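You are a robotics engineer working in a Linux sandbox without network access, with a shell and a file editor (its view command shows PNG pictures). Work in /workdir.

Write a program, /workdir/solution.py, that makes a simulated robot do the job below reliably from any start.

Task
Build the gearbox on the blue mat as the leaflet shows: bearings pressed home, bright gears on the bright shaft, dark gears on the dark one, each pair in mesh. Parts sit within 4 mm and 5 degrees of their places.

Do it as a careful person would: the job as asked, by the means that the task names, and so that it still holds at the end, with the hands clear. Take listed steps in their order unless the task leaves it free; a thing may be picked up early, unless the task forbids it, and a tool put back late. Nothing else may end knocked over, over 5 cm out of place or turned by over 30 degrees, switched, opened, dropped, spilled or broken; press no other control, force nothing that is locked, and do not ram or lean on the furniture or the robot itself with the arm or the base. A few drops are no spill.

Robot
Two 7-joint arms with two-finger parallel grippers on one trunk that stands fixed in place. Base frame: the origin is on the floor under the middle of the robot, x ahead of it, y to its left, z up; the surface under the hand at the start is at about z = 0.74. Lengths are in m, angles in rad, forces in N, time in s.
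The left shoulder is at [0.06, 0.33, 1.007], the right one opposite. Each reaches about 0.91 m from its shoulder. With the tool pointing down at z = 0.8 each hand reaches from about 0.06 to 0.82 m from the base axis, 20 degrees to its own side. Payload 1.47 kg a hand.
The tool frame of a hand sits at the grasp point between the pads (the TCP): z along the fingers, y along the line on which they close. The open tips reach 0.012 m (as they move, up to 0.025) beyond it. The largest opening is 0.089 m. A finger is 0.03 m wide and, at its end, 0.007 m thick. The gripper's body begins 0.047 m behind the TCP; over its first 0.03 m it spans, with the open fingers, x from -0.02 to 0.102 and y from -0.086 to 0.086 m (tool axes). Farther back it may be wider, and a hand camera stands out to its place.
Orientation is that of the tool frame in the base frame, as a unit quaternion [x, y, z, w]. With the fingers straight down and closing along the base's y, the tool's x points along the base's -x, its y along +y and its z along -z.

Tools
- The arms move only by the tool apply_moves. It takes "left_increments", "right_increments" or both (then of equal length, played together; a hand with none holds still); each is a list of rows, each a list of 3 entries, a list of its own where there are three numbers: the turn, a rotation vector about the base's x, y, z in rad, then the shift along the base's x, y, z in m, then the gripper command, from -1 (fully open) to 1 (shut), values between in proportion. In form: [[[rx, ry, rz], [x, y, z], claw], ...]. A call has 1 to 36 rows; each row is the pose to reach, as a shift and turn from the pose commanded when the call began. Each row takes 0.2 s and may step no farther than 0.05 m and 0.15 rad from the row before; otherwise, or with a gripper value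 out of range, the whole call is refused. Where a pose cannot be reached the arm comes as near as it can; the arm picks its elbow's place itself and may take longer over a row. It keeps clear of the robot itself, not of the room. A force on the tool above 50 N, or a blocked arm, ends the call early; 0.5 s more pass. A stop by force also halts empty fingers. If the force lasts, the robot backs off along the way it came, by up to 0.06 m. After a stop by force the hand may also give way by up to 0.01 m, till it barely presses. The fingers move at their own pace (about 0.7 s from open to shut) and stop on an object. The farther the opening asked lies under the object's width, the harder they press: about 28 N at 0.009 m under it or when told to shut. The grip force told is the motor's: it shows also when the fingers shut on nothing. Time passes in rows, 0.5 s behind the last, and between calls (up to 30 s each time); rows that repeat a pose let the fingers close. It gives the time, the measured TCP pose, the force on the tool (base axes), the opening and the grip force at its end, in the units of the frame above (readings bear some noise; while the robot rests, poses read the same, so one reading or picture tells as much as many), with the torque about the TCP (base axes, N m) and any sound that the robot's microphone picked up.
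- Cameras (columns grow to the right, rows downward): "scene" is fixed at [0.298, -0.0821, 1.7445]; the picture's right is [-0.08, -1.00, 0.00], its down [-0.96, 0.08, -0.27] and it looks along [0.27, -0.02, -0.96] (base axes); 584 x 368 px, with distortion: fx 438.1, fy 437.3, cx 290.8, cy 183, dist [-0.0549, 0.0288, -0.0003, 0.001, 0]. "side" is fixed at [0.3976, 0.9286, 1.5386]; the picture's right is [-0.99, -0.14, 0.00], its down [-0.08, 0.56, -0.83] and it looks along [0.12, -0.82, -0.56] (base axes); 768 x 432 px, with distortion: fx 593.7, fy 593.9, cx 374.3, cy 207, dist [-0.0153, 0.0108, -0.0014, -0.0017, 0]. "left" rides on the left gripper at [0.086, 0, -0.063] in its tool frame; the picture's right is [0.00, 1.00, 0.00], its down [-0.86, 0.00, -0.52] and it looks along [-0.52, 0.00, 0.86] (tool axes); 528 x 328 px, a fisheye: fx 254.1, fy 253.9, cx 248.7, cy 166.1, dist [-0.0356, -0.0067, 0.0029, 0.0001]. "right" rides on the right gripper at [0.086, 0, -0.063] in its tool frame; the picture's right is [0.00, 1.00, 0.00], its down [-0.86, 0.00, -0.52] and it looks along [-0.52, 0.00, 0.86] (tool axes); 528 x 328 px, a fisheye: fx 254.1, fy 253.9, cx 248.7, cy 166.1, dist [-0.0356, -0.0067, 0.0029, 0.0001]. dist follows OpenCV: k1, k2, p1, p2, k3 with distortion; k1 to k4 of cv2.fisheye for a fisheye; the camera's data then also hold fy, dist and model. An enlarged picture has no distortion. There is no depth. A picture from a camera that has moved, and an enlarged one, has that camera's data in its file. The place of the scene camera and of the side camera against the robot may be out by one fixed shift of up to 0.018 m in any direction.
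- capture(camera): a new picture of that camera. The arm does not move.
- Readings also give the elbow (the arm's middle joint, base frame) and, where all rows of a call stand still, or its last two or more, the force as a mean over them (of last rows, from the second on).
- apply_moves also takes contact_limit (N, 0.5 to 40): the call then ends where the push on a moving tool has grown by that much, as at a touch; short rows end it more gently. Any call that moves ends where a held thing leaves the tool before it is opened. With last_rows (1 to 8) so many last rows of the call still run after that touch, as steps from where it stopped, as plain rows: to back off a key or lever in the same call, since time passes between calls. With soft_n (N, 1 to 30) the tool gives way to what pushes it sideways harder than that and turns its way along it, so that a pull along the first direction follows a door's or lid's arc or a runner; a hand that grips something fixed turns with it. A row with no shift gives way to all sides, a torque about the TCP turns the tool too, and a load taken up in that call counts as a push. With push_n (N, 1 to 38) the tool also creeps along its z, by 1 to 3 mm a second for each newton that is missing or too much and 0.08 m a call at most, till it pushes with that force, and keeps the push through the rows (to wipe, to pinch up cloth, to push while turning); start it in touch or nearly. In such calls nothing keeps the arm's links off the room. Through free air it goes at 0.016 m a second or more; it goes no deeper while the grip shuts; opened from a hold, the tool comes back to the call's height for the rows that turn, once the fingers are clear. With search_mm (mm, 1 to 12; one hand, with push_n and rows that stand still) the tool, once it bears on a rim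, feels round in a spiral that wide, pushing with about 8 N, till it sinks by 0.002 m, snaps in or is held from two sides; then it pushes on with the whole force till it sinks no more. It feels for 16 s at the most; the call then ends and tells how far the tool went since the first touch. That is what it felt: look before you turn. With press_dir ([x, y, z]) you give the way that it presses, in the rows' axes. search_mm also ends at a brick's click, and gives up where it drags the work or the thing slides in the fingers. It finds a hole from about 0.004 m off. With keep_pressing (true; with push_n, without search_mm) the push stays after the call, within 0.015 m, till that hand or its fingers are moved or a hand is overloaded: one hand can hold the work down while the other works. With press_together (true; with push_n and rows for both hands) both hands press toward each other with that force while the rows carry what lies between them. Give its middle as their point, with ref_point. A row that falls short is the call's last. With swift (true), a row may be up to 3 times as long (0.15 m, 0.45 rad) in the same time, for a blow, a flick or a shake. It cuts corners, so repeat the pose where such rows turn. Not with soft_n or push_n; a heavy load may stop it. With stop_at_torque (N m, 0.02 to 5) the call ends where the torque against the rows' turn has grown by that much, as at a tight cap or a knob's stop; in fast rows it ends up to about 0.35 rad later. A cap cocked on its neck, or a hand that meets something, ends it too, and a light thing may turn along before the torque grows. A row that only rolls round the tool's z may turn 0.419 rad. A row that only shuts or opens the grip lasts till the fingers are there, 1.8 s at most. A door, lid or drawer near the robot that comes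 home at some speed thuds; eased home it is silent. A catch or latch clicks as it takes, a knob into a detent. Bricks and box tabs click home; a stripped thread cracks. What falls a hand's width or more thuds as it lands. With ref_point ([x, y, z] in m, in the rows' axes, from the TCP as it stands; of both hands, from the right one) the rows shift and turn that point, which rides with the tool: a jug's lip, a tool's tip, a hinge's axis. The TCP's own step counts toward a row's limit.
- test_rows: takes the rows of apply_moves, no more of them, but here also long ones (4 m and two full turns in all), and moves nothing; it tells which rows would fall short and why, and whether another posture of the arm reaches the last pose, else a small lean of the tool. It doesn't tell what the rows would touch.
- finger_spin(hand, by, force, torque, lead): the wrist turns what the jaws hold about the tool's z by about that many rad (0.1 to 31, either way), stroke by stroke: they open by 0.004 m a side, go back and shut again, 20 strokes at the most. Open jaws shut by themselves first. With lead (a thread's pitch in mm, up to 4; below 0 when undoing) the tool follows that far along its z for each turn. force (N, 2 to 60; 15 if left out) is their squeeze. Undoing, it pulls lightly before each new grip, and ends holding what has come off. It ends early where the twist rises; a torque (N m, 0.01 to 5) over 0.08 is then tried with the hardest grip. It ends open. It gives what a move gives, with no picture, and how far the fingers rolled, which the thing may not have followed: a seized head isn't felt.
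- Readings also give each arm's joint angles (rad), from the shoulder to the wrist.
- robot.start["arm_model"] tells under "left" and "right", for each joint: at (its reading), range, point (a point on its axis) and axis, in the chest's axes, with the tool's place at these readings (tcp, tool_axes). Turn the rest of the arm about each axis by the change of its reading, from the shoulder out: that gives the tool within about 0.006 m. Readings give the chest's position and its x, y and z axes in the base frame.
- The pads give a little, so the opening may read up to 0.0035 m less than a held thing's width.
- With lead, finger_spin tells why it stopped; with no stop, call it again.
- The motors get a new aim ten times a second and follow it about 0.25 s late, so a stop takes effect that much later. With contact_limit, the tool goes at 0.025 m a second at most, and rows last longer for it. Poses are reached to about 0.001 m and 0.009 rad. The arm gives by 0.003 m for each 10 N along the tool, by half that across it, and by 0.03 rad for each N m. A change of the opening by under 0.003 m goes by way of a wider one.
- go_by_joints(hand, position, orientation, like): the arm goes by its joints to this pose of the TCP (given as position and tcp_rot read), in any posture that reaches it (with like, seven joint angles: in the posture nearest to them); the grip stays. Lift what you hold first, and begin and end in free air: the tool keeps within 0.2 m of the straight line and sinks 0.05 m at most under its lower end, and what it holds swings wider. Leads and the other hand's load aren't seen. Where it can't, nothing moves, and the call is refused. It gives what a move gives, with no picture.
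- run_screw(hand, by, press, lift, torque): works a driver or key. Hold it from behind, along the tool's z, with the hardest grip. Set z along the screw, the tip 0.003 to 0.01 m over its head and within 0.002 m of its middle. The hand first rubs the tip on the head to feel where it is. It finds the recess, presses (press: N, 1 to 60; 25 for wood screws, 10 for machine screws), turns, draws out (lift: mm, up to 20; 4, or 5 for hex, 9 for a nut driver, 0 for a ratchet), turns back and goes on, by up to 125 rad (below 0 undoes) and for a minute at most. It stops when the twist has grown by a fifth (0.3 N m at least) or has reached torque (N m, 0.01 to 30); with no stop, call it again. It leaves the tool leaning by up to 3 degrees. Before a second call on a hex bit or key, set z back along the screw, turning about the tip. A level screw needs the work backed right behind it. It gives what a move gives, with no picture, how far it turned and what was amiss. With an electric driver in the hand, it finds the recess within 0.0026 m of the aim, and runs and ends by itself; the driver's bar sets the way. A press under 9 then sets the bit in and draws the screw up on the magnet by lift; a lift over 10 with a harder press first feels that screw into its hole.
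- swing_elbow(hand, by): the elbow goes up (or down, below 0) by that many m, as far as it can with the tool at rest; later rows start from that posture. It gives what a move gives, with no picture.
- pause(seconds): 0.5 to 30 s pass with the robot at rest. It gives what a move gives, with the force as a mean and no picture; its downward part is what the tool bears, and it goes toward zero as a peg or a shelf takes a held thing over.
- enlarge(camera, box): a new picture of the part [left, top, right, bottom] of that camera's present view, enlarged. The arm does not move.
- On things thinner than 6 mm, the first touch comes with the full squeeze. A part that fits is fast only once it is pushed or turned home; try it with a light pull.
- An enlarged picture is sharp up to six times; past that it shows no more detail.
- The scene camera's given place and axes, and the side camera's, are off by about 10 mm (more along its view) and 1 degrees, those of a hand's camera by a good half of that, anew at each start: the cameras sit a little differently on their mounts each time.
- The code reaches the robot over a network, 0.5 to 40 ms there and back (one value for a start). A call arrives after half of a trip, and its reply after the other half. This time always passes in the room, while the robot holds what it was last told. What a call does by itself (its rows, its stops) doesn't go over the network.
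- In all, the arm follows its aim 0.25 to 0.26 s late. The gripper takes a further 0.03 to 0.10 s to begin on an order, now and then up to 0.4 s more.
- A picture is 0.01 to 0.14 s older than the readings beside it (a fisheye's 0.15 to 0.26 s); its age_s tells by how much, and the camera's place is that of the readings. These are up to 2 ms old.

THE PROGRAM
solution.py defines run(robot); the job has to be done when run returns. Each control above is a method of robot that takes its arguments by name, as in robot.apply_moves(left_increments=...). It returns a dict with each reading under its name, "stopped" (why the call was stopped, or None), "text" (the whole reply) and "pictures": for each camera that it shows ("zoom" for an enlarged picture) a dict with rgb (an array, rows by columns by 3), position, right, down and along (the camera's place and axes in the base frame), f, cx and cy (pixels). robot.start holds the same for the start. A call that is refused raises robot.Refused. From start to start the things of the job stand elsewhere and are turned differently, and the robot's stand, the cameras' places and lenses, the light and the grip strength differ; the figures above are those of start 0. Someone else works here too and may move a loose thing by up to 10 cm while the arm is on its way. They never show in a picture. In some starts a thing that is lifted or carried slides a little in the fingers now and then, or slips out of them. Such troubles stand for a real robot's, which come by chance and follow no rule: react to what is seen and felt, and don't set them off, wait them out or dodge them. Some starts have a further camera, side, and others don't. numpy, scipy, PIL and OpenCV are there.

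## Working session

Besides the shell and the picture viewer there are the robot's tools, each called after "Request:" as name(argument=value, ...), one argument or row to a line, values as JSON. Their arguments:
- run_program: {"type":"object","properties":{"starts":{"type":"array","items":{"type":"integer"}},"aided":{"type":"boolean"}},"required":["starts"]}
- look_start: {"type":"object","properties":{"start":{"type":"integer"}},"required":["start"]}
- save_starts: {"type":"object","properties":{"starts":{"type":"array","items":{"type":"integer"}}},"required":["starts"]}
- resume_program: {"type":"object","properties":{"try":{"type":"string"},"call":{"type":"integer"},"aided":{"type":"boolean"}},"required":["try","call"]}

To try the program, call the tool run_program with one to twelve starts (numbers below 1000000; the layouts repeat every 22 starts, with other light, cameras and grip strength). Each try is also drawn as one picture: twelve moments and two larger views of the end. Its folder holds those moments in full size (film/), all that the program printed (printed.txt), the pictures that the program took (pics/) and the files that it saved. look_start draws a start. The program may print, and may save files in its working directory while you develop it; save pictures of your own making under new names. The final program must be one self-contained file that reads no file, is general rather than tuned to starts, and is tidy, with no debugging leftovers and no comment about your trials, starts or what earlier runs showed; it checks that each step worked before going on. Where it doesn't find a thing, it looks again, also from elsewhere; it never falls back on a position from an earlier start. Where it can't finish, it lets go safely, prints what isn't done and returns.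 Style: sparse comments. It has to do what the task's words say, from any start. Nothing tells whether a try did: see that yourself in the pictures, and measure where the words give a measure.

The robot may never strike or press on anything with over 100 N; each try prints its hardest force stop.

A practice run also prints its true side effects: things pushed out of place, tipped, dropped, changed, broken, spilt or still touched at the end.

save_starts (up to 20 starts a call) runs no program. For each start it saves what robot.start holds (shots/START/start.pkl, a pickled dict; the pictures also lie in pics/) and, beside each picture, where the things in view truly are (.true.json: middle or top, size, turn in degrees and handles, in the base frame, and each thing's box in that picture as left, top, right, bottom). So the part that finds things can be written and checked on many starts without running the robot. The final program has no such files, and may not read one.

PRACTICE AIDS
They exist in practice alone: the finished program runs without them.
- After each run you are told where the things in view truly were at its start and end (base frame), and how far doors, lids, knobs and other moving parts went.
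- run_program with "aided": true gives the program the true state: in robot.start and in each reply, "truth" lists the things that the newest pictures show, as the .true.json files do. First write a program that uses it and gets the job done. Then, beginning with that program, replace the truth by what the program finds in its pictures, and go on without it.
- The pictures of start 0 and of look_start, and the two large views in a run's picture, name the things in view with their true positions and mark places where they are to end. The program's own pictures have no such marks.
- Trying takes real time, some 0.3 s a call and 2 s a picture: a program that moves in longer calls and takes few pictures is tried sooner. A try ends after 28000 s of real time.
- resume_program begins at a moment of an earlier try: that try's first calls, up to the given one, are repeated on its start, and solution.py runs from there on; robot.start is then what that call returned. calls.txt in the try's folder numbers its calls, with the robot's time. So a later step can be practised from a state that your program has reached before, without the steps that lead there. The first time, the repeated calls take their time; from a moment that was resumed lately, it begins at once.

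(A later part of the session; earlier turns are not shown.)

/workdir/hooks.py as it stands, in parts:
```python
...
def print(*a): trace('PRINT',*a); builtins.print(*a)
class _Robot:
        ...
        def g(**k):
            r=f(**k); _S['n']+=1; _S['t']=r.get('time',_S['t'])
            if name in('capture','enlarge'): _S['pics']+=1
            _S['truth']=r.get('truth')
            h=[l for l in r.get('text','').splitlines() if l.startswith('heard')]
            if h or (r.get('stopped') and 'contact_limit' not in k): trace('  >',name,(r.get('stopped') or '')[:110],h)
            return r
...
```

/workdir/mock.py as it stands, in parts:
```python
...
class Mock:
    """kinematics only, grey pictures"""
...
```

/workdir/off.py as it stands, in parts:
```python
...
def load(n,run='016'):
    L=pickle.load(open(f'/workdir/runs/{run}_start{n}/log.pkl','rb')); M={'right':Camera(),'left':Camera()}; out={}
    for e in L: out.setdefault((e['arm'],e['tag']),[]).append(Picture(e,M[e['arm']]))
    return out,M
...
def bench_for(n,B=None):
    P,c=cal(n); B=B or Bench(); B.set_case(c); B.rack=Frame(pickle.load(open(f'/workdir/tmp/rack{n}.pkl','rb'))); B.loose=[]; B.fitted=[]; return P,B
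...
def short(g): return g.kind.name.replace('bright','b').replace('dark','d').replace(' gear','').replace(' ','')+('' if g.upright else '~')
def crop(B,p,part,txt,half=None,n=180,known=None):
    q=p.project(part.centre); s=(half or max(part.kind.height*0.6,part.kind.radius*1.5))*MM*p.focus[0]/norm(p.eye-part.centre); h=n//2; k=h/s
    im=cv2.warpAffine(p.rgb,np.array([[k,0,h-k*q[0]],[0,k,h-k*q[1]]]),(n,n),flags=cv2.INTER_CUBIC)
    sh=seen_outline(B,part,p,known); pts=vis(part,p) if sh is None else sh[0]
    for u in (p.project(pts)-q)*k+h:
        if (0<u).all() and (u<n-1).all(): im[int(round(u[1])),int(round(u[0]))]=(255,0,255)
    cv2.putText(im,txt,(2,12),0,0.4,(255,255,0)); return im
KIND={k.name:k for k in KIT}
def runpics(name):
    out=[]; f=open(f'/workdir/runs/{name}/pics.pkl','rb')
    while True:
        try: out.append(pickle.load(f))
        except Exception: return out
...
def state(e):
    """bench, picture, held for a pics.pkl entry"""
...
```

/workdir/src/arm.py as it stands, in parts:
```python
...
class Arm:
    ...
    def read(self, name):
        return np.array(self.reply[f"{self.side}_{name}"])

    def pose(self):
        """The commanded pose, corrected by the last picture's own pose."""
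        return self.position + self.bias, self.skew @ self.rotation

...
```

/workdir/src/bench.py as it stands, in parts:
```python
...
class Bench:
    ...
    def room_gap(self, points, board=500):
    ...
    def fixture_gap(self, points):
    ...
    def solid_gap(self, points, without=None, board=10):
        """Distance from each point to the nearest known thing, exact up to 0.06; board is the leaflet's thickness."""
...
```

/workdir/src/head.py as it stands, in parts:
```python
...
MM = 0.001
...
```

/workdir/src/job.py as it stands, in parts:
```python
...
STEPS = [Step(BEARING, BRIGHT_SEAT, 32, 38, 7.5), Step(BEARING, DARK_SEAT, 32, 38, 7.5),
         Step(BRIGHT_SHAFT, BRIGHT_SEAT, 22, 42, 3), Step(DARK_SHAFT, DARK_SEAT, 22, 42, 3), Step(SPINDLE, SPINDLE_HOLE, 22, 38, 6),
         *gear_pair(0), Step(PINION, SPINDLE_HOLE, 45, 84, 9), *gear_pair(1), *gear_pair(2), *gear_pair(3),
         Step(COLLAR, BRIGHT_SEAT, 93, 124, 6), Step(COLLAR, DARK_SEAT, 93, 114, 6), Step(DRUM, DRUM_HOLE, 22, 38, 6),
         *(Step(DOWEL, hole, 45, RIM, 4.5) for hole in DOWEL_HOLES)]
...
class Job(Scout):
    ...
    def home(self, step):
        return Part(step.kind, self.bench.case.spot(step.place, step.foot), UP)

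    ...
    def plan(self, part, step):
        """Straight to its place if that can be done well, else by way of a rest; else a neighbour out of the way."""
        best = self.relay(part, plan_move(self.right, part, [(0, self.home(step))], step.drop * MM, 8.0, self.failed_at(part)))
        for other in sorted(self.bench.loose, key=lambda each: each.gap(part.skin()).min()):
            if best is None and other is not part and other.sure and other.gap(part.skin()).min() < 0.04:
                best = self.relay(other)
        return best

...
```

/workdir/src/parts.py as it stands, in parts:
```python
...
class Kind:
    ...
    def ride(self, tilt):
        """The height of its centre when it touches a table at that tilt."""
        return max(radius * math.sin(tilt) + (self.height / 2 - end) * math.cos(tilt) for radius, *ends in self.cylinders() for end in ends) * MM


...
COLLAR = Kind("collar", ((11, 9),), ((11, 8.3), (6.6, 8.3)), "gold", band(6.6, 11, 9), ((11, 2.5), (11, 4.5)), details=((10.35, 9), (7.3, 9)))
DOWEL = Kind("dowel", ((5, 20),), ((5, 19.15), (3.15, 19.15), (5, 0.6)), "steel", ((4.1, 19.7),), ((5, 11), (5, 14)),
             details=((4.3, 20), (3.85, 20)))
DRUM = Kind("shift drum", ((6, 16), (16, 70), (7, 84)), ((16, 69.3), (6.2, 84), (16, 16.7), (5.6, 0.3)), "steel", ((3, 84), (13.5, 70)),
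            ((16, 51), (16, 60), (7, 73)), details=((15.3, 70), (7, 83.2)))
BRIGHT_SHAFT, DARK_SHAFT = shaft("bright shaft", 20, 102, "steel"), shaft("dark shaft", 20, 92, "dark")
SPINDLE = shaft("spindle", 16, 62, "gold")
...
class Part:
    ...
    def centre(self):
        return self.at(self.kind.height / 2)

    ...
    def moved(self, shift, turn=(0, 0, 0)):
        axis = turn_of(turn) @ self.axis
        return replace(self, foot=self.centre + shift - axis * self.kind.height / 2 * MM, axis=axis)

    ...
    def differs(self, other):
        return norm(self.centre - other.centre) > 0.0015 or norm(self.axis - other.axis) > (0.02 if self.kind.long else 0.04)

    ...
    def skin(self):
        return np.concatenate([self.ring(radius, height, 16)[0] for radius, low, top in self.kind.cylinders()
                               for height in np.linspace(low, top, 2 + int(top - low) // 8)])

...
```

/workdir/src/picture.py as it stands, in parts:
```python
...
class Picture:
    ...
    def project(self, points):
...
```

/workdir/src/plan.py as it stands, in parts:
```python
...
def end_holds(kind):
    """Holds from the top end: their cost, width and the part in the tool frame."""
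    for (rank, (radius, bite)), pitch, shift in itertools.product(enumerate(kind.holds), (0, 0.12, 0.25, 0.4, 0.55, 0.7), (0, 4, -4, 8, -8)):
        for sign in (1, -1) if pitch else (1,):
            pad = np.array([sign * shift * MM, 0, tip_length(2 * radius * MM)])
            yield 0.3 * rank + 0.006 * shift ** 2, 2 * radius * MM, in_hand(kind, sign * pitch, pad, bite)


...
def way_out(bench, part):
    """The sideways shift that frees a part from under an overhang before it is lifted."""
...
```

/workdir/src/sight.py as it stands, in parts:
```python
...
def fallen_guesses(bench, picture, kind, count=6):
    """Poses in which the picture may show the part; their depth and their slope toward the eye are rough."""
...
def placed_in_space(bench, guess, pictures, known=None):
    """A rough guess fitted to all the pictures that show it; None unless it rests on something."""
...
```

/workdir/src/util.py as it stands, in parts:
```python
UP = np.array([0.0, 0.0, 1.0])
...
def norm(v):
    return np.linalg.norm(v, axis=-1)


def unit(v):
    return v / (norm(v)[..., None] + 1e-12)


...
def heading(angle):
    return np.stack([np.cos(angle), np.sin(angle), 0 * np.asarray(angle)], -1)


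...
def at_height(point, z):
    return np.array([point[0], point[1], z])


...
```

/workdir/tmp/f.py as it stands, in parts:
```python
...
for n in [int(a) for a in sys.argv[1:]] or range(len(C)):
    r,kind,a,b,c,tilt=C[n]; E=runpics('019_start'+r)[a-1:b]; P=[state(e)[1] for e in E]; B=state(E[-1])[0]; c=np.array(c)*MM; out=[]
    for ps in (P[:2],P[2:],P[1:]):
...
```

```bash
cd /workdir && cat > tmp/pl.py <<'E'
exec(open('/workdir/off.py').read())
from mock import Mock
def sf(a): return f"[c{a.cost:.1f} y{math.atan2(-a.rotation[1,0],-a.rotation[0,0])%6.283:.1f} p{math.asin(-a.rotation[2,0]):.2f} d{a.drop*1e3:.0f}]"
def pf(pl,J,st): return 'NONE' if not pl else f"{pl.arm.side[0]}{'' if pl.part.kind==st.kind else ' OTHER'} {'relay t%.2f'%math.acos(pl.place.target.axis[2]) if pl.place.target.differs(J.home(st)) else ''} c{pl.cost:.1f} {sf(pl.pick)} {sf(pl.place)}"+(f" out{norm(pl.way_out)*1e3:.0f}" if pl.way_out.any() else '')
def job(n):
    J=Job(Mock(n%22,ns)); P,B=bench_for(n,J.bench); B.surveyed=True
    B.loose=[Part(KIND[a],f,x,((s,UP),)*2) for a,f,x,s in pickle.load(open(f'/workdir/tmp/loose{n}.pkl','rb')) if s>0.41]
    return J,B
if __name__=='__main__':
  for n in [int(a) for a in sys.argv[1:]]:
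    J,B=job(n)
    for st in STEPS:
        ps=[p for p in B.loose if p.kind==st.kind]
        if ps:
            t=time.time(); pl=J.plan(ps[0],st); B.loose.remove(ps[0])
            print(short(ps[0]),(ps[0].foot[:2]*1e3).round(),pf(pl,J,st),round(time.time()-t,1))
        B.fitted.append(J.home(st))
E
timeout 550 python tmp/pl.py 0 15
```

```text
bearing [ 523. -429.] r  c1.2 [c0.4 y0.0 p-0.00 d0] [c0.8 y5.1 p-0.00 d3] 23.6
bshaft [ 722. -314.] r  c0.0 [c0.0 y0.3 p-0.00 d0] [c0.0 y0.1 p-0.00 d0] 0.3
dshaft [ 721. -360.] r  c0.0 [c0.0 y0.3 p-0.00 d0] [c0.0 y0.5 p-0.00 d0] 0.3
spindle [ 822. -383.] r  c0.7 [c0.4 y0.1 p0.25 d0] [c0.3 y0.7 p0.25 d0] 2.2
bred [ 512. -154.] r  c1.0 [c0.0 y6.2 p-0.00 d0] [c1.0 y5.5 p-0.00 d8] 13.5
dred [575. 213.] r  c1.3 [c0.6 y1.0 p0.25 d0] [c0.8 y2.5 p0.25 d3] 4.5
kickpinion [356. -60.] r  c0.9 [c0.0 y0.0 p-0.00 d0] [c0.9 y5.8 p-0.00 d8] 10.1
byellow [443.  62.] r  c0.1 [c0.0 y0.0 p-0.00 d0] [c0.1 y0.8 p-0.00 d0] 0.6
dyellow [765. 157.] r  c2.7 [c2.1 y3.8 p-0.70 d0] [c0.7 y5.2 p-0.70 d0] 1.0
bgreen [552. 110.] r  c0.1 [c0.0 y0.0 p-0.00 d0] [c0.1 y0.8 p-0.00 d0] 0.5
dgreen [722.  40.] r  c0.9 [c0.5 y0.3 p0.25 d0] [c0.4 y4.5 p0.25 d0] 1.3
bblue [482. 197.] r  c0.3 [c0.3 y0.9 p-0.00 d0] [c0.0 y0.9 p-0.00 d0] 0.4
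dblue [571.  16.] r  c0.1 [c0.0 y5.8 p-0.00 d0] [c0.1 y4.8 p-0.00 d0] 0.5
collar [654.  -4.] r  c0.1 [c0.1 y4.1 p-0.00 d0] [c0.0 y4.1 p-0.00 d0] 0.5
collar [ 435. -186.] r  c0.0 [c0.0 y0.1 p-0.00 d0] [c0.0 y0.0 p-0.00 d0] 0.5
shiftdrum [ 421. -262.] r  c0.0 [c0.0 y6.2 p-0.00 d0] [c0.0 y6.2 p-0.00 d0] 0.3
dowel [ 507. -277.] r  c0.0 [c0.0 y6.2 p-0.00 d0] [c0.0 y6.2 p-0.00 d0] 0.5
bearing [786. -71.] r  c2.0 [c0.8 y3.5 p-0.40 d0] [c1.2 y2.0 p-0.40 d5] 3.8
bearing [ 505. -378.] r  c0.9 [c0.5 y0.0 p-0.00 d0] [c0.4 y0.9 p-0.00 d3] 6.6
dshaft [ 788. -250.] r  c0.5 [c0.2 y6.2 p0.25 d0] [c0.2 y0.1 p0.25 d0] 0.6
spindle [ 755. -426.] r  c0.8 [c0.6 y4.8 p0.25 d0] [c0.2 y4.8 p0.25 d0] 1.8
bred [574. -59.] r  c1.0 [c0.0 y0.0 p-0.00 d0] [c1.0 y0.8 p-0.00 d8] 7.7
dred [439. 208.] r  c0.7 [c0.0 y0.0 p-0.00 d0] [c0.7 y5.4 p-0.00 d5] 3.2
kickpinion [478.  18.] r  c0.9 [c0.0 y0.0 p-0.00 d0] [c0.9 y5.8 p-0.00 d8] 7.5
byellow [463. 102.] r  c0.1 [c0.0 y0.0 p-0.00 d0] [c0.1 y0.8 p-0.00 d0] 0.4
dyellow [585. 203.] r  c0.9 [c0.5 y0.5 p0.25 d0] [c0.3 y1.3 p0.25 d0] 1.2
bgreen [738. 257.] l relay t0.00 c3.3 [c0.2 y1.0 p0.12 d0] [c0.1 y1.0 p0.12 d0] 0.8
dgreen [690.  55.] r  c0.9 [c0.7 y4.2 p-0.12 d0] [c0.1 y4.3 p-0.12 d0] out12 1.8
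bblue [570. 110.] r  c0.1 [c0.0 y0.0 p-0.00 d0] [c0.1 y0.8 p-0.00 d0] 0.4
dblue [748. 172.] r  c2.4 [c1.7 y3.8 p-0.70 d0] [c0.7 y5.2 p-0.70 d0] 1.2
collar [ 583. -194.] r  c0.0 [c0.0 y0.0 p-0.00 d0] [c0.0 y0.0 p-0.00 d0] 0.6
collar [ 508. -118.] r  c0.0 [c0.0 y0.0 p-0.00 d0] [c0.0 y0.0 p-0.00 d0] 0.4
shiftdrum [ 626. -313.] r  c0.3 [c0.2 y5.8 p0.12 d0] [c0.1 y6.0 p0.12 d0] 0.8
dowel [ 692. -218.] r  c0.1 [c0.1 y1.6 p-0.00 d0] [c0.0 y1.8 p-0.00 d0] 0.7
dowel [ 680. -268.] r  c0.0 [c0.0 y6.2 p-0.00 d0] [c0.0 y6.2 p-0.00 d0] 0.5
```

```bash
cd /workdir && python - <<'E'
p='/workdir/src/plan.py'; s=open(p).read()
s=s.replace("yield 0.3 * rank + 0.006 * shift ** 2, 2","yield 0.3 * rank + 0.006 * shift ** 2 + 3 * max(pitch - 0.3, 0) * (not kind.slender), 2")
open(p,'w').write(s)
E
cat > tmp/pr.py <<'E'
__name__='x'
exec(open('/workdir/tmp/pl.py').read())
rng=np.random.default_rng(int(sys.argv[1])); T0=time.time()
while time.time()-T0<float(sys.argv[2]):
    n=rng.choice(STARTS); J,B=job(n); i=rng.choice([2,3,4,16,17,18]); st=STEPS[i]; k=st.kind
    own=[p for p in B.loose if p.kind==k]
    if not own: continue
    for s in STEPS[:i]:
        B.fitted.append(J.home(s)); g=[p for p in B.loose if p.kind==s.kind]
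        if g and not (s.kind==k and len(g)<2): B.loose.remove(g[0])
    o=[p for p in B.loose if p.kind==k][0]; B.loose.remove(o)
    for _ in range(200):
        ax=math.sin(k.lying_tilt)*heading(rng.uniform(0,6.28))+math.cos(k.lying_tilt)*UP
        c=at_height(o.centre+rng.normal(size=3)*0.05,B.case.pose[2]+k.ride(k.lying_tilt)); p=Part(k,c-ax*k.height/2*MM,ax,((0.5,UP),)*2)
        if B.solid_gap(p.skin()+0.0005*UP,None,500).min()>0: break
    else: continue
    if rng.random()<0.5:
        d=np.cross(unit(ax*[1,1,0]),UP)*rng.choice([-1,1])*0.001
        for _ in range(80):
            if B.solid_gap(p.moved(d).skin()+0.0005*UP,None,500).min()<0: break
            p=p.moved(d)
    B.loose.append(p); t=time.time(); out=[]
    print(n,short(p),(p.centre[:2]*1e3).round(),'hd%.1f'%math.atan2(ax[1],ax[0]),'wall%.0f'%(B.room_gap(p.skin()*[1,1,0]+0.8*UP).min()*1e3),'fix%.0f'%(B.fixture_gap(p.skin()).min()*1e3),end=': ')
    for _ in range(3):
        pl=J.plan(p,st); out.append(pf(pl,J,st))
        if not pl or not pl.place.target.differs(J.home(st)): break
        B.loose.remove(pl.part); r=pl.place.target; r=replace(r if not r.upright else Part(r.kind,at_height(r.centre,B.case.pose[2]),UP),sights=((0.5,UP),)*2); B.loose.append(r)
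        if pl.part is p: p=r
    print(' => '.join(out),round(time.time()-t),flush=True)
E
(timeout 400 python tmp/pr.py 1 240 > tmp/a.txt 2>&1 & timeout 400 python tmp/pr.py 2 240 > tmp/b.txt 2>&1; wait); cat tmp/a.txt tmp/b.txt | cut -c1-230
```

```text
15 dowel~ [ 615. -223.] hd0.9 wall61 fix43: r relay t1.57 c4.6 [c0.4 y0.9 p-0.00 d0] [c2.2 y3.7 p-0.00 d0] => r  c3.0 [c1.5 y3.7 p-0.87 d0] [c1.5 y1.7 p0.70 d5] 51
1 spindle~ [ 641. -348.] hd-1.6 wall59 fix2: NONE 3
0 dowel~ [ 506. -343.] hd-2.9 wall59 fix111: r  c3.1 [c1.3 y0.3 p-0.87 d0] [c1.9 y0.4 p0.70 d5] 21
14 spindle~ [ 664. -470.] hd-2.6 wall31 fix7: NONE 3
15 dowel~ [ 717. -229.] hd0.9 wall61 fix0: NONE 17
14 dowel~ [ 556. -155.] hd1.2 wall60 fix7: NONE 46
1 spindle~ [ 572. -400.] hd-1.2 wall59 fix54: r relay t1.63 c5.0 [c0.8 y5.1 p-0.06 d0] [c2.2 y3.7 p-0.06 d0] => r  c2.2 [c1.5 y3.7 p-0.93 d0] [c0.7 y2.0 p0.70 d0] 7
15 spindle~ [ 723. -426.] hd-1.1 wall16 fix28: NONE 1
15 dshaft~ [ 859. -318.] hd-2.6 wall0 fix7: r  c2.8 [c1.7 y3.7 p-0.61 d0] [c1.1 y0.0 p1.00 d0] 5
9 bshaft~ [ 725. -176.] hd-0.2 wall29 fix3: r relay t1.60 c4.6 [c0.4 y6.1 p-0.03 d0] [c2.2 y3.7 p-0.03 d0] out3 => r  c2.1 [c1.5 y3.7 p-1.05 d0] [c0.6 y2.4 p0.55 d0] 15
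0 spindle~ [ 816. -387.] hd2.3 wall21 fix48: NONE 2
0 bshaft~ [ 641. -258.] hd0.8 wall59 fix3: NONE 6
14 shiftdrum~ [ 582. -330.] hd-1.4 wall60 fix44: r relay t1.57 c4.6 [c0.5 y4.9 p-0.00 d0] [c2.1 y3.7 p-0.00 d0] => r  c1.5 [c0.9 y3.7 p-1.02 d0] [c0.6 y2.1 p0.55 d0] 52
14 dowel~ [ 479. -114.] hd-3.0 wall60 fix53: r  c3.1 [c1.3 y3.3 p-0.87 d0] [c1.8 y0.4 p0.70 d5] 21
29 dshaft~ [ 789. -438.] hd-0.5 wall7 fix7: r OTHER relay t0.00 c4.4 [c0.6 y4.6 p0.40 d0] [c1.8 y4.6 p0.40 d0] => NONE 14
1 spindle~ [ 601. -489.] hd-1.1 wall5 fix22: NONE 1
29 shiftdrum~ [ 658. -434.] hd2.9 wall18 fix11: r  c2.9 [c2.3 y3.3 p-0.97 d0] [c0.7 y2.1 p0.55 d0] 8
14 dshaft~ [ 741. -327.] hd1.7 wall50 fix1: NONE 10
29 dshaft~ [ 589. -323.] hd2.2 wall60 fix47: r  c2.1 [c1.5 y2.2 p-1.06 d0] [c0.6 y2.2 p0.55 d0] 8
14 bshaft~ [ 732. -259.] hd-1.3 wall50 fix0: r OTHER relay t0.00 c3.5 [c0.0 y0.3 p-0.00 d0] [c1.5 y0.3 p-0.00 d0] => NONE 26
9 dshaft~ [ 729. -133.] hd2.1 wall45 fix15: r relay t1.61 c4.7 [c0.5 y2.1 p-0.04 d0] [c2.2 y3.7 p-0.04 d0] => r  c2.1 [c1.5 y3.7 p-1.06 d0] [c0.6 y2.2 p0.55 d0] 14
0 dowel~ [ 549. -317.] hd-3.0 wall59 fix83: r  c2.6 [c1.2 y3.2 p-0.87 d0] [c1.4 y2.0 p0.70 d5] 20
29 dowel~ [ 573. -335.] hd0.3 wall60 fix77: r relay t1.57 c4.7 [c0.5 y0.3 p-0.00 d0] [c2.2 y3.7 p-0.00 d0] => r  c2.8 [c1.2 y3.7 p-0.87 d0] [c1.6 y2.0 p0.70 d5] 47
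15 dowel~ [ 584. -349.] hd1.8 wall61 fix101: r  c3.1 [c1.7 y1.8 p-0.87 d0] [c1.5 y1.7 p0.70 d5] 24
1 dowel~ [ 550. -249.] hd1.0 wall59 fix26: r relay t1.57 c4.6 [c0.4 y1.0 p-0.00 d0] [c2.2 y3.7 p-0.00 d0] => r  c3.0 [c1.2 y3.7 p-0.87 d0] [c1.9 y0.4 p0.70 d5] 58
0 bshaft~ [ 721. -254.] hd-0.4 wall33 fix5: r relay t1.60 c4.6 [c0.4 y5.9 p-0.03 d0] [c2.2 y3.7 p-0.03 d0] => r  c1.9 [c1.2 y3.7 p-0.90 d0] [c0.7 y4.8 p0.70 d0] 10
```

```bash
cd /workdir && cat > tmp/pd.py <<'E'
__name__='x'
exec(open('/workdir/tmp/pl.py').read())
C=[('0',DARK_SHAFT,28,31,(629,-339,752),83),('0',SPINDLE,34,37,(829,-343,749),89),('0',DOWEL,40,43,(507,-283,745),90),('0',COLLAR,54,57,(429,-182,751),90),
('2',SPINDLE,32,35,(606,-355,748),94),('2',DOWEL,50,53,(510,-19,745),90),('5',SPINDLE,33,36,(566,-304,748),94),('5',DOWEL,45,48,(840,-418,745),90),
('14',BRIGHT_SHAFT,20,23,(769,-257,748),92),('14',DRUM,33,36,(579,-265,756),90),('14',DOWEL,39,42,(534,-270,745),90),('14',DOWEL,45,48,(539,-120,745),90)]
import os
def case_(n):
    r,kind,a,b,c,tilt=C[n]; E=runpics('019_start'+r)[a-1:b]; P=[state(e)[1] for e in E]; B0=state(E[-1])[0]; c=np.array(c)*MM
    fn=f'/workdir/tmp/case{n}.pkl'
    if not os.path.exists(fn):
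        G=[g for p in P[1:] for g in [(g,p) for g in fallen_guesses(B0,p,kind) if norm(p.project(g.centre)-p.project(c))<25][:1]]
        f=max(filter(None,[placed_in_space(B0,g,[p]+[q for q in P if q is not p]) for g,p in G]),key=lambda f:f.score); pickle.dump((f.foot,f.axis),open(fn,'wb'))
    p=Part(kind,*pickle.load(open(fn,'rb')),((0.5,UP),)*2)
    J=Job(Mock(int(r),ns)); B=J.bench; B.__dict__.update(B0.__dict__); B.loose=B.loose+[p]
    i=[s.kind for s in STEPS].index(kind); B.fitted=[J.home(s) for s in STEPS[:i]]
    for s in STEPS[:i]:
        g=[q for q in B.loose if q.kind==s.kind and q is not p]
        if g: B.loose.remove(g[0])
    return J,B,p,STEPS[i],P
if len(sys.argv)>1 and sys.argv[1].isdigit():
  ims=[]
  for n in map(int,sys.argv[1:]):
    J,B,p,st,P=case_(n); t=time.time(); pl=J.plan(p,st)
    print(n,short(p),(p.centre*1e3).round(),p.axis,'fix%.0f'%(B.fixture_gap(p.skin()).min()*1e3),pf(pl,J,st),round(time.time()-t),flush=True)
    if not pl: ims.append(crop(B,P[2],p,str(n),90,360))
  if ims: cv2.imwrite(f'/workdir/tmp/n{sys.argv[1]}.png',np.hstack(ims)[...,::-1])
E
rm -f tmp/n*.png; (timeout 500 python tmp/pd.py 0 1 2 3 4 5 > tmp/a.txt 2>&1 & timeout 500 python tmp/pd.py 6 7 8 9 10 11 > tmp/b.txt 2>&1; wait); cat tmp/a.txt tmp/b.txt | cut -c1-230; ls tmp/n*.png
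```

```text
0 dshaft~ [ 628. -338.  752.] [ 0.82 -0.56  0.12] fix1 r  c2.0 [c1.0 y5.7 p-0.45 d0] [c1.0 y1.8 p1.00 d0] 4
1 spindle~ [ 829. -346.  749.] [-0.1  -0.99 -0.06] fix75 NONE 1
2 dowel~ [ 506. -283.  745.] [0.12 0.99 0.  ] fix67 r relay t1.57 c4.6 [c0.5 y1.5 p-0.00 d0] [c2.2 y3.7 p-0.00 d0] 49
3 collar~ [ 428. -181.  751.] [-0.69  0.72  0.  ] fix91 r  c3.1 [c1.7 y5.5 p-1.02 d0] [c1.3 y4.6 p0.55 d6] 19
4 spindle~ [ 606. -355.  749.] [ 0.28 -0.96 -0.06] fix21 r relay t1.63 c4.8 [c0.6 y5.0 p-0.06 d0] [c2.2 y3.7 p-0.06 d0] 4
5 dowel~ [509. -19. 745.] [-0.94 -0.34  0.  ] fix22 r  c3.0 [c1.3 y3.5 p-0.87 d0] [c1.7 y6.0 p0.70 d5] 28
6 spindle~ [ 566. -305.  749.] [-0.35 -0.93 -0.06] fix76 r OTHER relay t0.00 c3.7 [c0.2 y0.3 p-0.00 d0] [c1.5 y0.3 p-0.00 d0] 33
7 dowel~ [ 841. -420.  745.] [ 0.96 -0.29  0.  ] fix85 r  c3.1 [c1.5 y2.9 p-0.87 d0] [c1.6 y0.5 p0.70 d5] 10
8 bshaft~ [ 770. -257.  749.] [ 0.09  1.   -0.03] fix31 NONE 3
9 shiftdrum~ [ 579. -265.  756.] [0.13 0.99 0.  ] fix2 r relay t1.57 c4.6 [c0.5 y1.4 p-0.00 d0] [c2.2 y3.7 p-0.00 d0] 29
10 dowel~ [ 534. -270.  745.] [0.51 0.86 0.  ] fix49 r  c3.6 [c1.9 y4.2 p-0.87 d0] [c1.7 y6.0 p0.70 d5] 17
11 dowel~ [ 539. -119.  745.] [ 0.69 -0.73  0.  ] fix16 NONE 26
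tmp/n0.png
tmp/n6.png
```

```bash
cd /workdir && python -c "
import cv2,numpy as np
cv2.imwrite('tmp/m.png',np.hstack([cv2.imread('tmp/n0.png'),cv2.imread('tmp/n6.png')]))"
```

```text
(no output)
```

View /workdir/tmp/m.png

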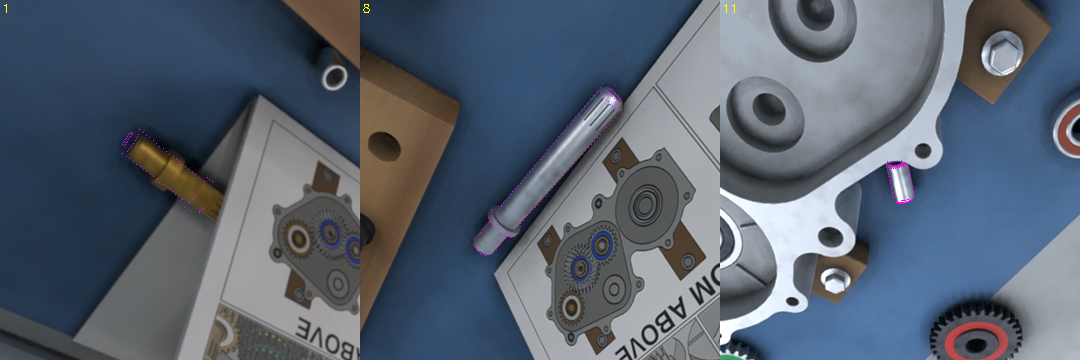

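```bash
cd /workdir && ls && wc -l src/*.py && cat build.py && cat src/head.py src/util.py src/kin.py src/picture.py
```

```text
build.py
c1.py
dev.py
hooks.py
mock.py
off.py
old
pics
runs
shots
solution.py
src
start0
tmp
   249 src/arm.py
   120 src/bench.py
   141 src/case.py
    15 src/head.py
   329 src/job.py
    99 src/kin.py
   172 src/parts.py
   174 src/picture.py
   186 src/plan.py
   214 src/scout.py
   359 src/sight.py
    44 src/util.py
  2102 total
import sys,re
parts=[open(f'/workdir/src/{f}.py').read().strip('\n') for f in ('head','util','kin','picture','case','parts','bench','sight','arm','plan','scout','job')]
s=parts[0]+'\n'+parts[1]+'\n\n\n'+'\n\n\n'.join(parts[2:])+'\n'
if 'final' in sys.argv: s=''.join(l for l in s.splitlines(True) if not l.lstrip().startswith('trace('))
else: s+='\n\n'+open('/workdir/hooks.py').read()+(open(sys.argv[1]).read() if sys.argv[1:] else '')
compile(s,'solution.py','exec'); open('/workdir/solution.py','w').write(s); print(len(s.splitlines()),'lines')
"""Builds the gearbox on the blue mat. Lengths are in m and angles in rad unless marked mm."""
import functools
import itertools
import math
import time
from dataclasses import dataclass, replace

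import cv2
import numpy as np
from scipy import ndimage
from scipy.optimize import least_squares
from scipy.spatial.transform import Rotation

MM = 0.001
TABLE = 0.74
UP = np.array([0.0, 0.0, 1.0])
DOWN = np.diag([-1.0, 1.0, -1.0])


class Trouble(Exception):
    pass


def norm(v):
    return np.linalg.norm(v, axis=-1)


def unit(v):
    return v / (norm(v)[..., None] + 1e-12)


def wrap(angle, period=2 * math.pi):
    return (angle + period / 2) % period - period / 2


def turn_of(rotvec):
    return Rotation.from_rotvec(rotvec).as_matrix()


def heading(angle):
    return np.stack([np.cos(angle), np.sin(angle), 0 * np.asarray(angle)], -1)


def around(count):
    return np.arange(count) * (2 * math.pi / count)


def at_height(point, z):
    return np.array([point[0], point[1], z])


def hand_rotation(yaw, pitch=0.0):
    """Fingers down, the hand camera looking along yaw; pitch leans the fingers that way."""
    return turn_of(np.multiply.outer(yaw, UP)) @ turn_of([0, -pitch, 0]) @ DOWN


def frame_of(axis):
    """A rotation that takes the vertical to axis."""
    return turn_of(unit(np.cross(UP, axis + [1e-9, 0, 0])) * math.acos(np.clip(axis[2], -1, 1)))
class Kinematics:
    """One arm's joints, from robot.start["arm_model"]; works on batches of postures."""

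    def __init__(self, model, chest, chest_axes):
        self.at = np.array(model["at"])
        self.range = np.array(model["range"])
        self.axes = unit(np.array(model["axis"]) @ chest_axes)
        self.points = np.array(model["point"]) @ chest_axes + chest
        self.tcp = np.array(model["tcp"]) @ chest_axes + chest
        self.tool = (np.array(model["tool_axes"]) @ chest_axes).T
        shoulder, elbow, wrist = self.points[[0, 3, 5]]
        z = self.tool[:, 2]
        self.upper, self.fore = norm(elbow - shoulder), norm(wrist - elbow)
        self.upper_bend = math.acos(abs(self.axes[2] @ unit(elbow - shoulder)))
        self.fore_bend = math.acos(abs(self.axes[4] @ unit(wrist - elbow)))
        self.hand = (self.tcp - wrist) @ z
        side = self.tcp - wrist - self.hand * z
        self.offset = norm(side)
        own = self._axes(wrist[None], z, unit(side)[None])[0][0]
        self.signs = np.sign((own * self.axes).sum(-1))
        self.zero = self._angles(self.axes, self.tool[:, 0])

    def _axes(self, wrist, z, radial):
        line = wrist - self.points[0]
        span = norm(line)[:, None]
        line = line / span
        cos_s = (self.upper ** 2 + span ** 2 - self.fore ** 2) / (2 * self.upper * span)
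        cos_w = (self.fore ** 2 + span ** 2 - self.upper ** 2) / (2 * self.fore * span)
        at_shoulder = np.arccos(np.clip(cos_s, -1, 1)) + self.upper_bend
        at_wrist = np.arccos(np.clip(cos_w, -1, 1)) + self.fore_bend
        out, down = (line * radial).sum(-1, keepdims=True), (line @ z)[:, None]
        ratio = np.cos(at_wrist) / np.hypot(out, down)
        pitch = np.arctan2(down, out) + np.arccos(np.clip(ratio, -1, 1))
        fore = np.cos(pitch) * radial + np.sin(pitch) * z
        below = unit(fore - (fore * line).sum(-1, keepdims=True) * line)
        upper = np.cos(at_shoulder) * line - np.sin(at_shoulder) * below
        one = np.ones_like(line)
        axes = [one * UP, unit(np.cross(UP, upper)), upper, np.cross(line, below), fore, np.cross(z, radial), one * z]
        possible = (span[:, 0] < self.upper + self.fore - 0.008) & (abs(ratio[:, 0]) < 0.995)
        return np.stack(axes, 1), possible

    @staticmethod
    def _angles(axes, tool_x):
        edge = np.ones_like(axes[..., :1, :])
        before = np.concatenate([edge * [1, 0, 0], axes[..., :-1, :]], -2)
        after = np.concatenate([axes[..., 1:, :], edge * tool_x], -2)
        return np.arctan2((np.cross(before, after) * axes).sum(-1), (before * after).sum(-1))

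    def in_reach(self, positions, rotations):
        return norm(positions - self.hand * rotations[..., 2] - self.points[0]) < self.upper + self.fore + self.offset

    def postures(self, position, rotation, swings=np.arange(-1.0, 0.81, 0.1)):
        """Elbow-up joint angles that reach a pose, and the wrist's swing for each."""
        z = rotation[:, 2]
        heading = position - self.hand * z - self.points[0]
        heading = math.atan2(heading[1], heading[0]) + swings
        radial = unit(np.cross(z, np.stack([-np.sin(heading), np.cos(heading), 0 * heading], -1)))
        axes, possible = self._axes(position - self.hand * z - self.offset * radial, z, radial)
        axes = axes[possible] * self.signs[:, None]
        axes = np.concatenate([axes, axes * np.array([1, -1, 1, 1, 1, 1, 1])[:, None]])
        middle = self.range.mean(1)
        joints = middle + wrap(self.at + self._angles(axes, rotation[:, 0]) - self.zero - middle)
        within = self.allows(joints)
        return joints[within], np.tile(swings[possible], 2)[within]

    def _chain(self, joints):
        turn, shift = np.tile(np.eye(3), (len(joints), 1, 1)), np.zeros((len(joints), 3))
        points, axes = [], []
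        for axis, point, angle in zip(self.axes, self.points, (joints - self.at).T):
            points.append(turn @ point + shift)
            axes.append(turn @ axis)
            step = turn_of(angle[:, None] * axis)
            shift = shift + np.einsum("nij,nj->ni", turn, point - step @ point)
            turn = turn @ step
        return turn @ self.tcp + shift, turn @ self.tool, np.array(points), np.array(axes)

    def forward(self, joints):
        """Tool positions and rotations, and the centres of the balls that cover the links."""
        positions, rotations, points, axes = self._chain(joints)
        shoulder, elbow, wrist, flange = points[[0, 3, 5, 6]]
        upper, hinge, fore, fork, z = (axes * self.signs[:, None, None])[2:]
        balls = [shoulder + 0.19 * upper, elbow - 0.055 * hinge, elbow + 0.04 * hinge, wrist - 0.27 * fore,
                 wrist - 0.17 * fore, wrist - 0.09 * fore + 0.045 * fork, wrist - 0.04 * fore + 0.055 * fork,
                 wrist + 0.055 * fork, wrist - 0.015 * fork, flange - 0.1 * z, flange - 0.05 * z, flange]
        return positions, rotations, np.stack(balls, 1)

    def slid(self, joints, shift, steps=4):
        """The postures after a straight move of the tool, made with the least motion of the joints."""
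        for _ in range(steps):
            positions, _, points, axes = self._chain(joints)
            jacobians = np.concatenate([np.cross(axes, positions - points), axes], -1).swapaxes(0, 1)
            joints = joints + np.append(shift / steps, np.zeros(3)) @ np.linalg.pinv(jacobians)
        return joints

    def allows(self, joints):
        return ((joints > self.range[:, 0] + 0.12) & (joints < self.range[:, 1] - 0.12)).all(1)


LINK_RADII = np.array([0.065, 0.07, 0.065, 0.06, 0.052, 0.042, 0.042, 0.044, 0.05, 0.045, 0.045, 0.047])
CAMERA_PLACE = np.array([0.086, 0.0, -0.063])
CAMERA_AXES = np.array([[0.0, 1.0, 0.0], [-0.85592, 0.0, -0.51711], [-0.51711, 0.0, 0.85592]])


class Camera:
    """What is learnt about a hand camera: its mount's error (shift, turn) and how it shows grey."""

    def __init__(self):
        self.mount, self.grey = np.zeros(6), np.ones(3)


class Picture:
    def __init__(self, data, camera, opening=0.0):
        self.rgb, self.camera, self.opening = data["rgb"], camera, opening
        self.place = np.array(data["position"])
        left, _, right = np.linalg.svd([data["right"], data["down"], data["along"]])
        self.axes = left @ right
        self.focus = np.array([data["f"], data.get("fy", data["f"])])
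        self.centre = np.array([data["cx"], data["cy"]]) - 0.5
        self.fisheye = data["dist"] if data.get("model") == "fisheye" else None
        self.size = np.array(self.rgb.shape[1::-1])
        self.smooth = cv2.GaussianBlur(np.sqrt(self.rgb.astype(np.float32)), (0, 0), 0.8)

    def field(self):
        return edge_field(self.smooth)

    def crisp_field(self):
        return cv2.GaussianBlur(edge_field(self.smooth, True), (0, 0), 1.0)

    @property
    def eye(self):
        return self.place + self.camera.mount[:3] @ self.axes

    def tool(self):
        rotation = self.axes.T @ CAMERA_AXES
        return self.place - rotation @ CAMERA_PLACE, rotation

    def project(self, points):
        local = (points - self.eye) @ (self.axes.T @ turn_of(self.camera.mount[3:]))
        flat, depth = local[..., :2], local[..., 2:]
        if self.fisheye is None:
            return flat / np.maximum(depth, 1e-3) * self.focus + self.centre
        angle = np.arctan2(norm(flat)[..., None], depth)
        bent = angle * (1 + sum(k * angle ** (2 * i + 2) for i, k in enumerate(self.fisheye)))
        return unit(flat) * bent * self.focus + self.centre

    def shows(self, pixels, border=3):
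        return ((pixels > border) & (pixels < self.size - 1 - border)).all(-1)

    def past_fingers(self, points):
        position, rotation = self.tool()
        eye, local = (self.eye - position) @ rotation, (points - position) @ rotation
        clear = True
        for face in (0.015, -0.015):
            share = np.minimum((eye[0] - face) / np.maximum(eye[0] - local[..., :1], 1e-6), 1)
            x, y, z = np.moveaxis(eye + share * (local - eye), -1, 0)
            clear &= (x > 0.016) | (z > 0.028) | ((abs(y) < self.opening / 2) & (z > -0.04))
        return clear

    def sample(self, image, pixels):
        grid = pixels.astype(np.float32).reshape(-1, pixels.shape[-2], 2)
        values = cv2.remap(image, grid, None, cv2.INTER_LINEAR, borderMode=cv2.BORDER_REPLICATE)
        return values.reshape(pixels.shape[:-1] + image.shape[2:])

    def normals(self, points, tangents):
        pixels = self.project(points)
        along = unit(self.project(points + 1e-4 * tangents) - pixels)
        return pixels, along[..., ::-1] * [1, -1]

    def nearest_edges(self, points, tangents, reach):
        """For each point the strongest edge within reach (pixels) across its tangent, and its normal."""
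        pixels, normals = self.normals(points, tangents)
        steps = np.arange(-reach - 1, reach + 1.1, 0.5)
        strip = self.sample(self.smooth, pixels[:, None] + steps[:, None] * normals[:, None])
        slope = norm(ndimage.gaussian_filter1d(strip, 1.2, axis=1, order=1, mode="nearest"))
        peaks = (slope[:, 1:-1] > slope[:, :-2]) & (slope[:, 1:-1] >= slope[:, 2:])
        best = (peaks * slope[:, 1:-1] / (1 + (steps[1:-1] / reach * 2) ** 2)).argmax(1)
        before, top, after = (slope[np.arange(len(best)), best + i] for i in range(3))
        offsets = steps[best + 1] + 0.25 * (before - after) / np.minimum(before - 2 * top + after, -1e-9)
        found = peaks.any(1) & (top > 0.03) & self.shows(pixels, reach + 2)
        return pixels + offsets[:, None] * normals, normals, found

    def edge_support(self, points, tangents, width=None, crisp=False):
        """For each point, from -1 to 1: how well there is an edge along its tangent, peaking within width if given."""
        pixels, normals = self.normals(points, tangents)
        support = (self.sample(self.crisp_field if crisp else self.field, pixels) * doubled(normals)).sum(-1)
        if width is None:
            return support
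        stride = normals * np.maximum(width * self.focus[0] / norm(points - self.eye), 0.8)[..., None]
        colours = np.array([self.sample(self.smooth, pixels + step * stride) for step in np.arange(-2.5, 3)])
        slopes = (np.diff(colours, axis=0) ** 2).sum(-1)
        return support * np.maximum(slopes[2], 0.5 * slopes[1:4].max(0)) / (slopes.max(0) + 1e-6)

    def colour(self, points):
        return np.median(self.sample(self.smooth, self.project(points)), 0) / self.camera.grey

    def plan_edges(self, cells, crisp=False):
        """The edge field of the picture laid on a grid of points."""
        pixels = self.project(cells)
        return edge_field(self.sample(self.smooth, pixels), crisp) * self.shows(pixels)[..., None]

    def middle(self):
        ray = np.append((self.size / 2 - self.centre) / self.focus, 1) @ self.axes
        return self.eye + ray * (TABLE - self.eye[2]) / ray[2]


def doubled(directions):
    x, y = directions[..., 0], directions[..., 1]
    return np.stack([x * x - y * y, 2 * x * y], -1)


def edge_field(image, crisp=False):
    """Edge directions as doubled angles, saturating at weak contrast; if crisp, without shading and shadows."""
    dx, dy = (cv2.Sobel(image, cv2.CV_32F, *order, scale=1 / 8) for order in ((1, 0), (0, 1)))
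    xx, yy, xy = ((a * b) @ np.ones(3, np.float32) for a, b in ((dx, dx), (dy, dy), (dx, dy)))
    floor = 0.2 ** 2
    if crisp:
        slope = np.sqrt(xx + yy)
        ridge = np.maximum(slope - cv2.GaussianBlur(slope, (0, 0), 2.0), 0)
        floor = (0.06 * slope / (ridge + 1e-4)) ** 2 + 1e-6
    return np.dstack([xx - yy, 2 * xy]) / (xx + yy + floor)[..., None]


def match(field, points, tangents, step):
    """Mean edge support of a flat outline, for its origin at each cell of a plan's edge field."""
    cells = np.round(points[:, :2] / step).astype(int)
    half = abs(cells).max()
    kernel = np.zeros((2 * half + 1, 2 * half + 1, 2), np.float32)
    np.add.at(kernel, tuple((cells + half).T), doubled(tangents[:, :2] * [1, -1]) / len(points))
    return sum(cv2.filter2D(field[..., i], -1, kernel[..., i], borderType=cv2.BORDER_CONSTANT) for i in range(2))


def square_grid(middle, span, step):
    offsets = np.arange(-span, span, step)
    return middle + np.stack(np.meshgrid(offsets, offsets, 0, indexing="ij"), -1)[:, :, 0]


def circle(centre, radius, count=32):
    angles = around(count)
    return centre + radius * heading(angles), heading(angles + math.pi / 2)


def segment(begin, end, count):
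    return np.linspace(begin, end, count + 2)[1:-1], np.tile(unit(np.subtract(end, begin)), (count, 1))


def polygon(corners, spacing):
    corners = np.array(corners, float)
    return joined([segment(a, b, int(norm(b - a) / spacing)) for a, b in zip(corners, np.roll(corners, -1, 0))])


def joined(pieces):
    return tuple(np.concatenate(column) for column in zip(*pieces))


def fit_edges(pictures, outline, guess, spread, reaches):
    """Adjusts values so that outline(values, picture) -> points, tangents lies on the pictures' edges."""
    values = guess
    for reach in reaches:
        edges = [picture.nearest_edges(*outline(values, picture), reach) for picture in pictures]

        def misfit(trial):
            gaps = [((picture.project(outline(trial, picture)[0]) - pixels) * normals).sum(1)[found]
                    for picture, (pixels, normals, found) in zip(pictures, edges)]
            return np.concatenate([softened(np.concatenate(gaps) / (0.15 * reach)), (trial - guess) / spread])

        values = least_squares(misfit, values, x_scale=spread, max_nfev=8).x
    return values


def softened(residuals):
    return np.sign(residuals) * np.sqrt(np.log1p(residuals ** 2))
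```

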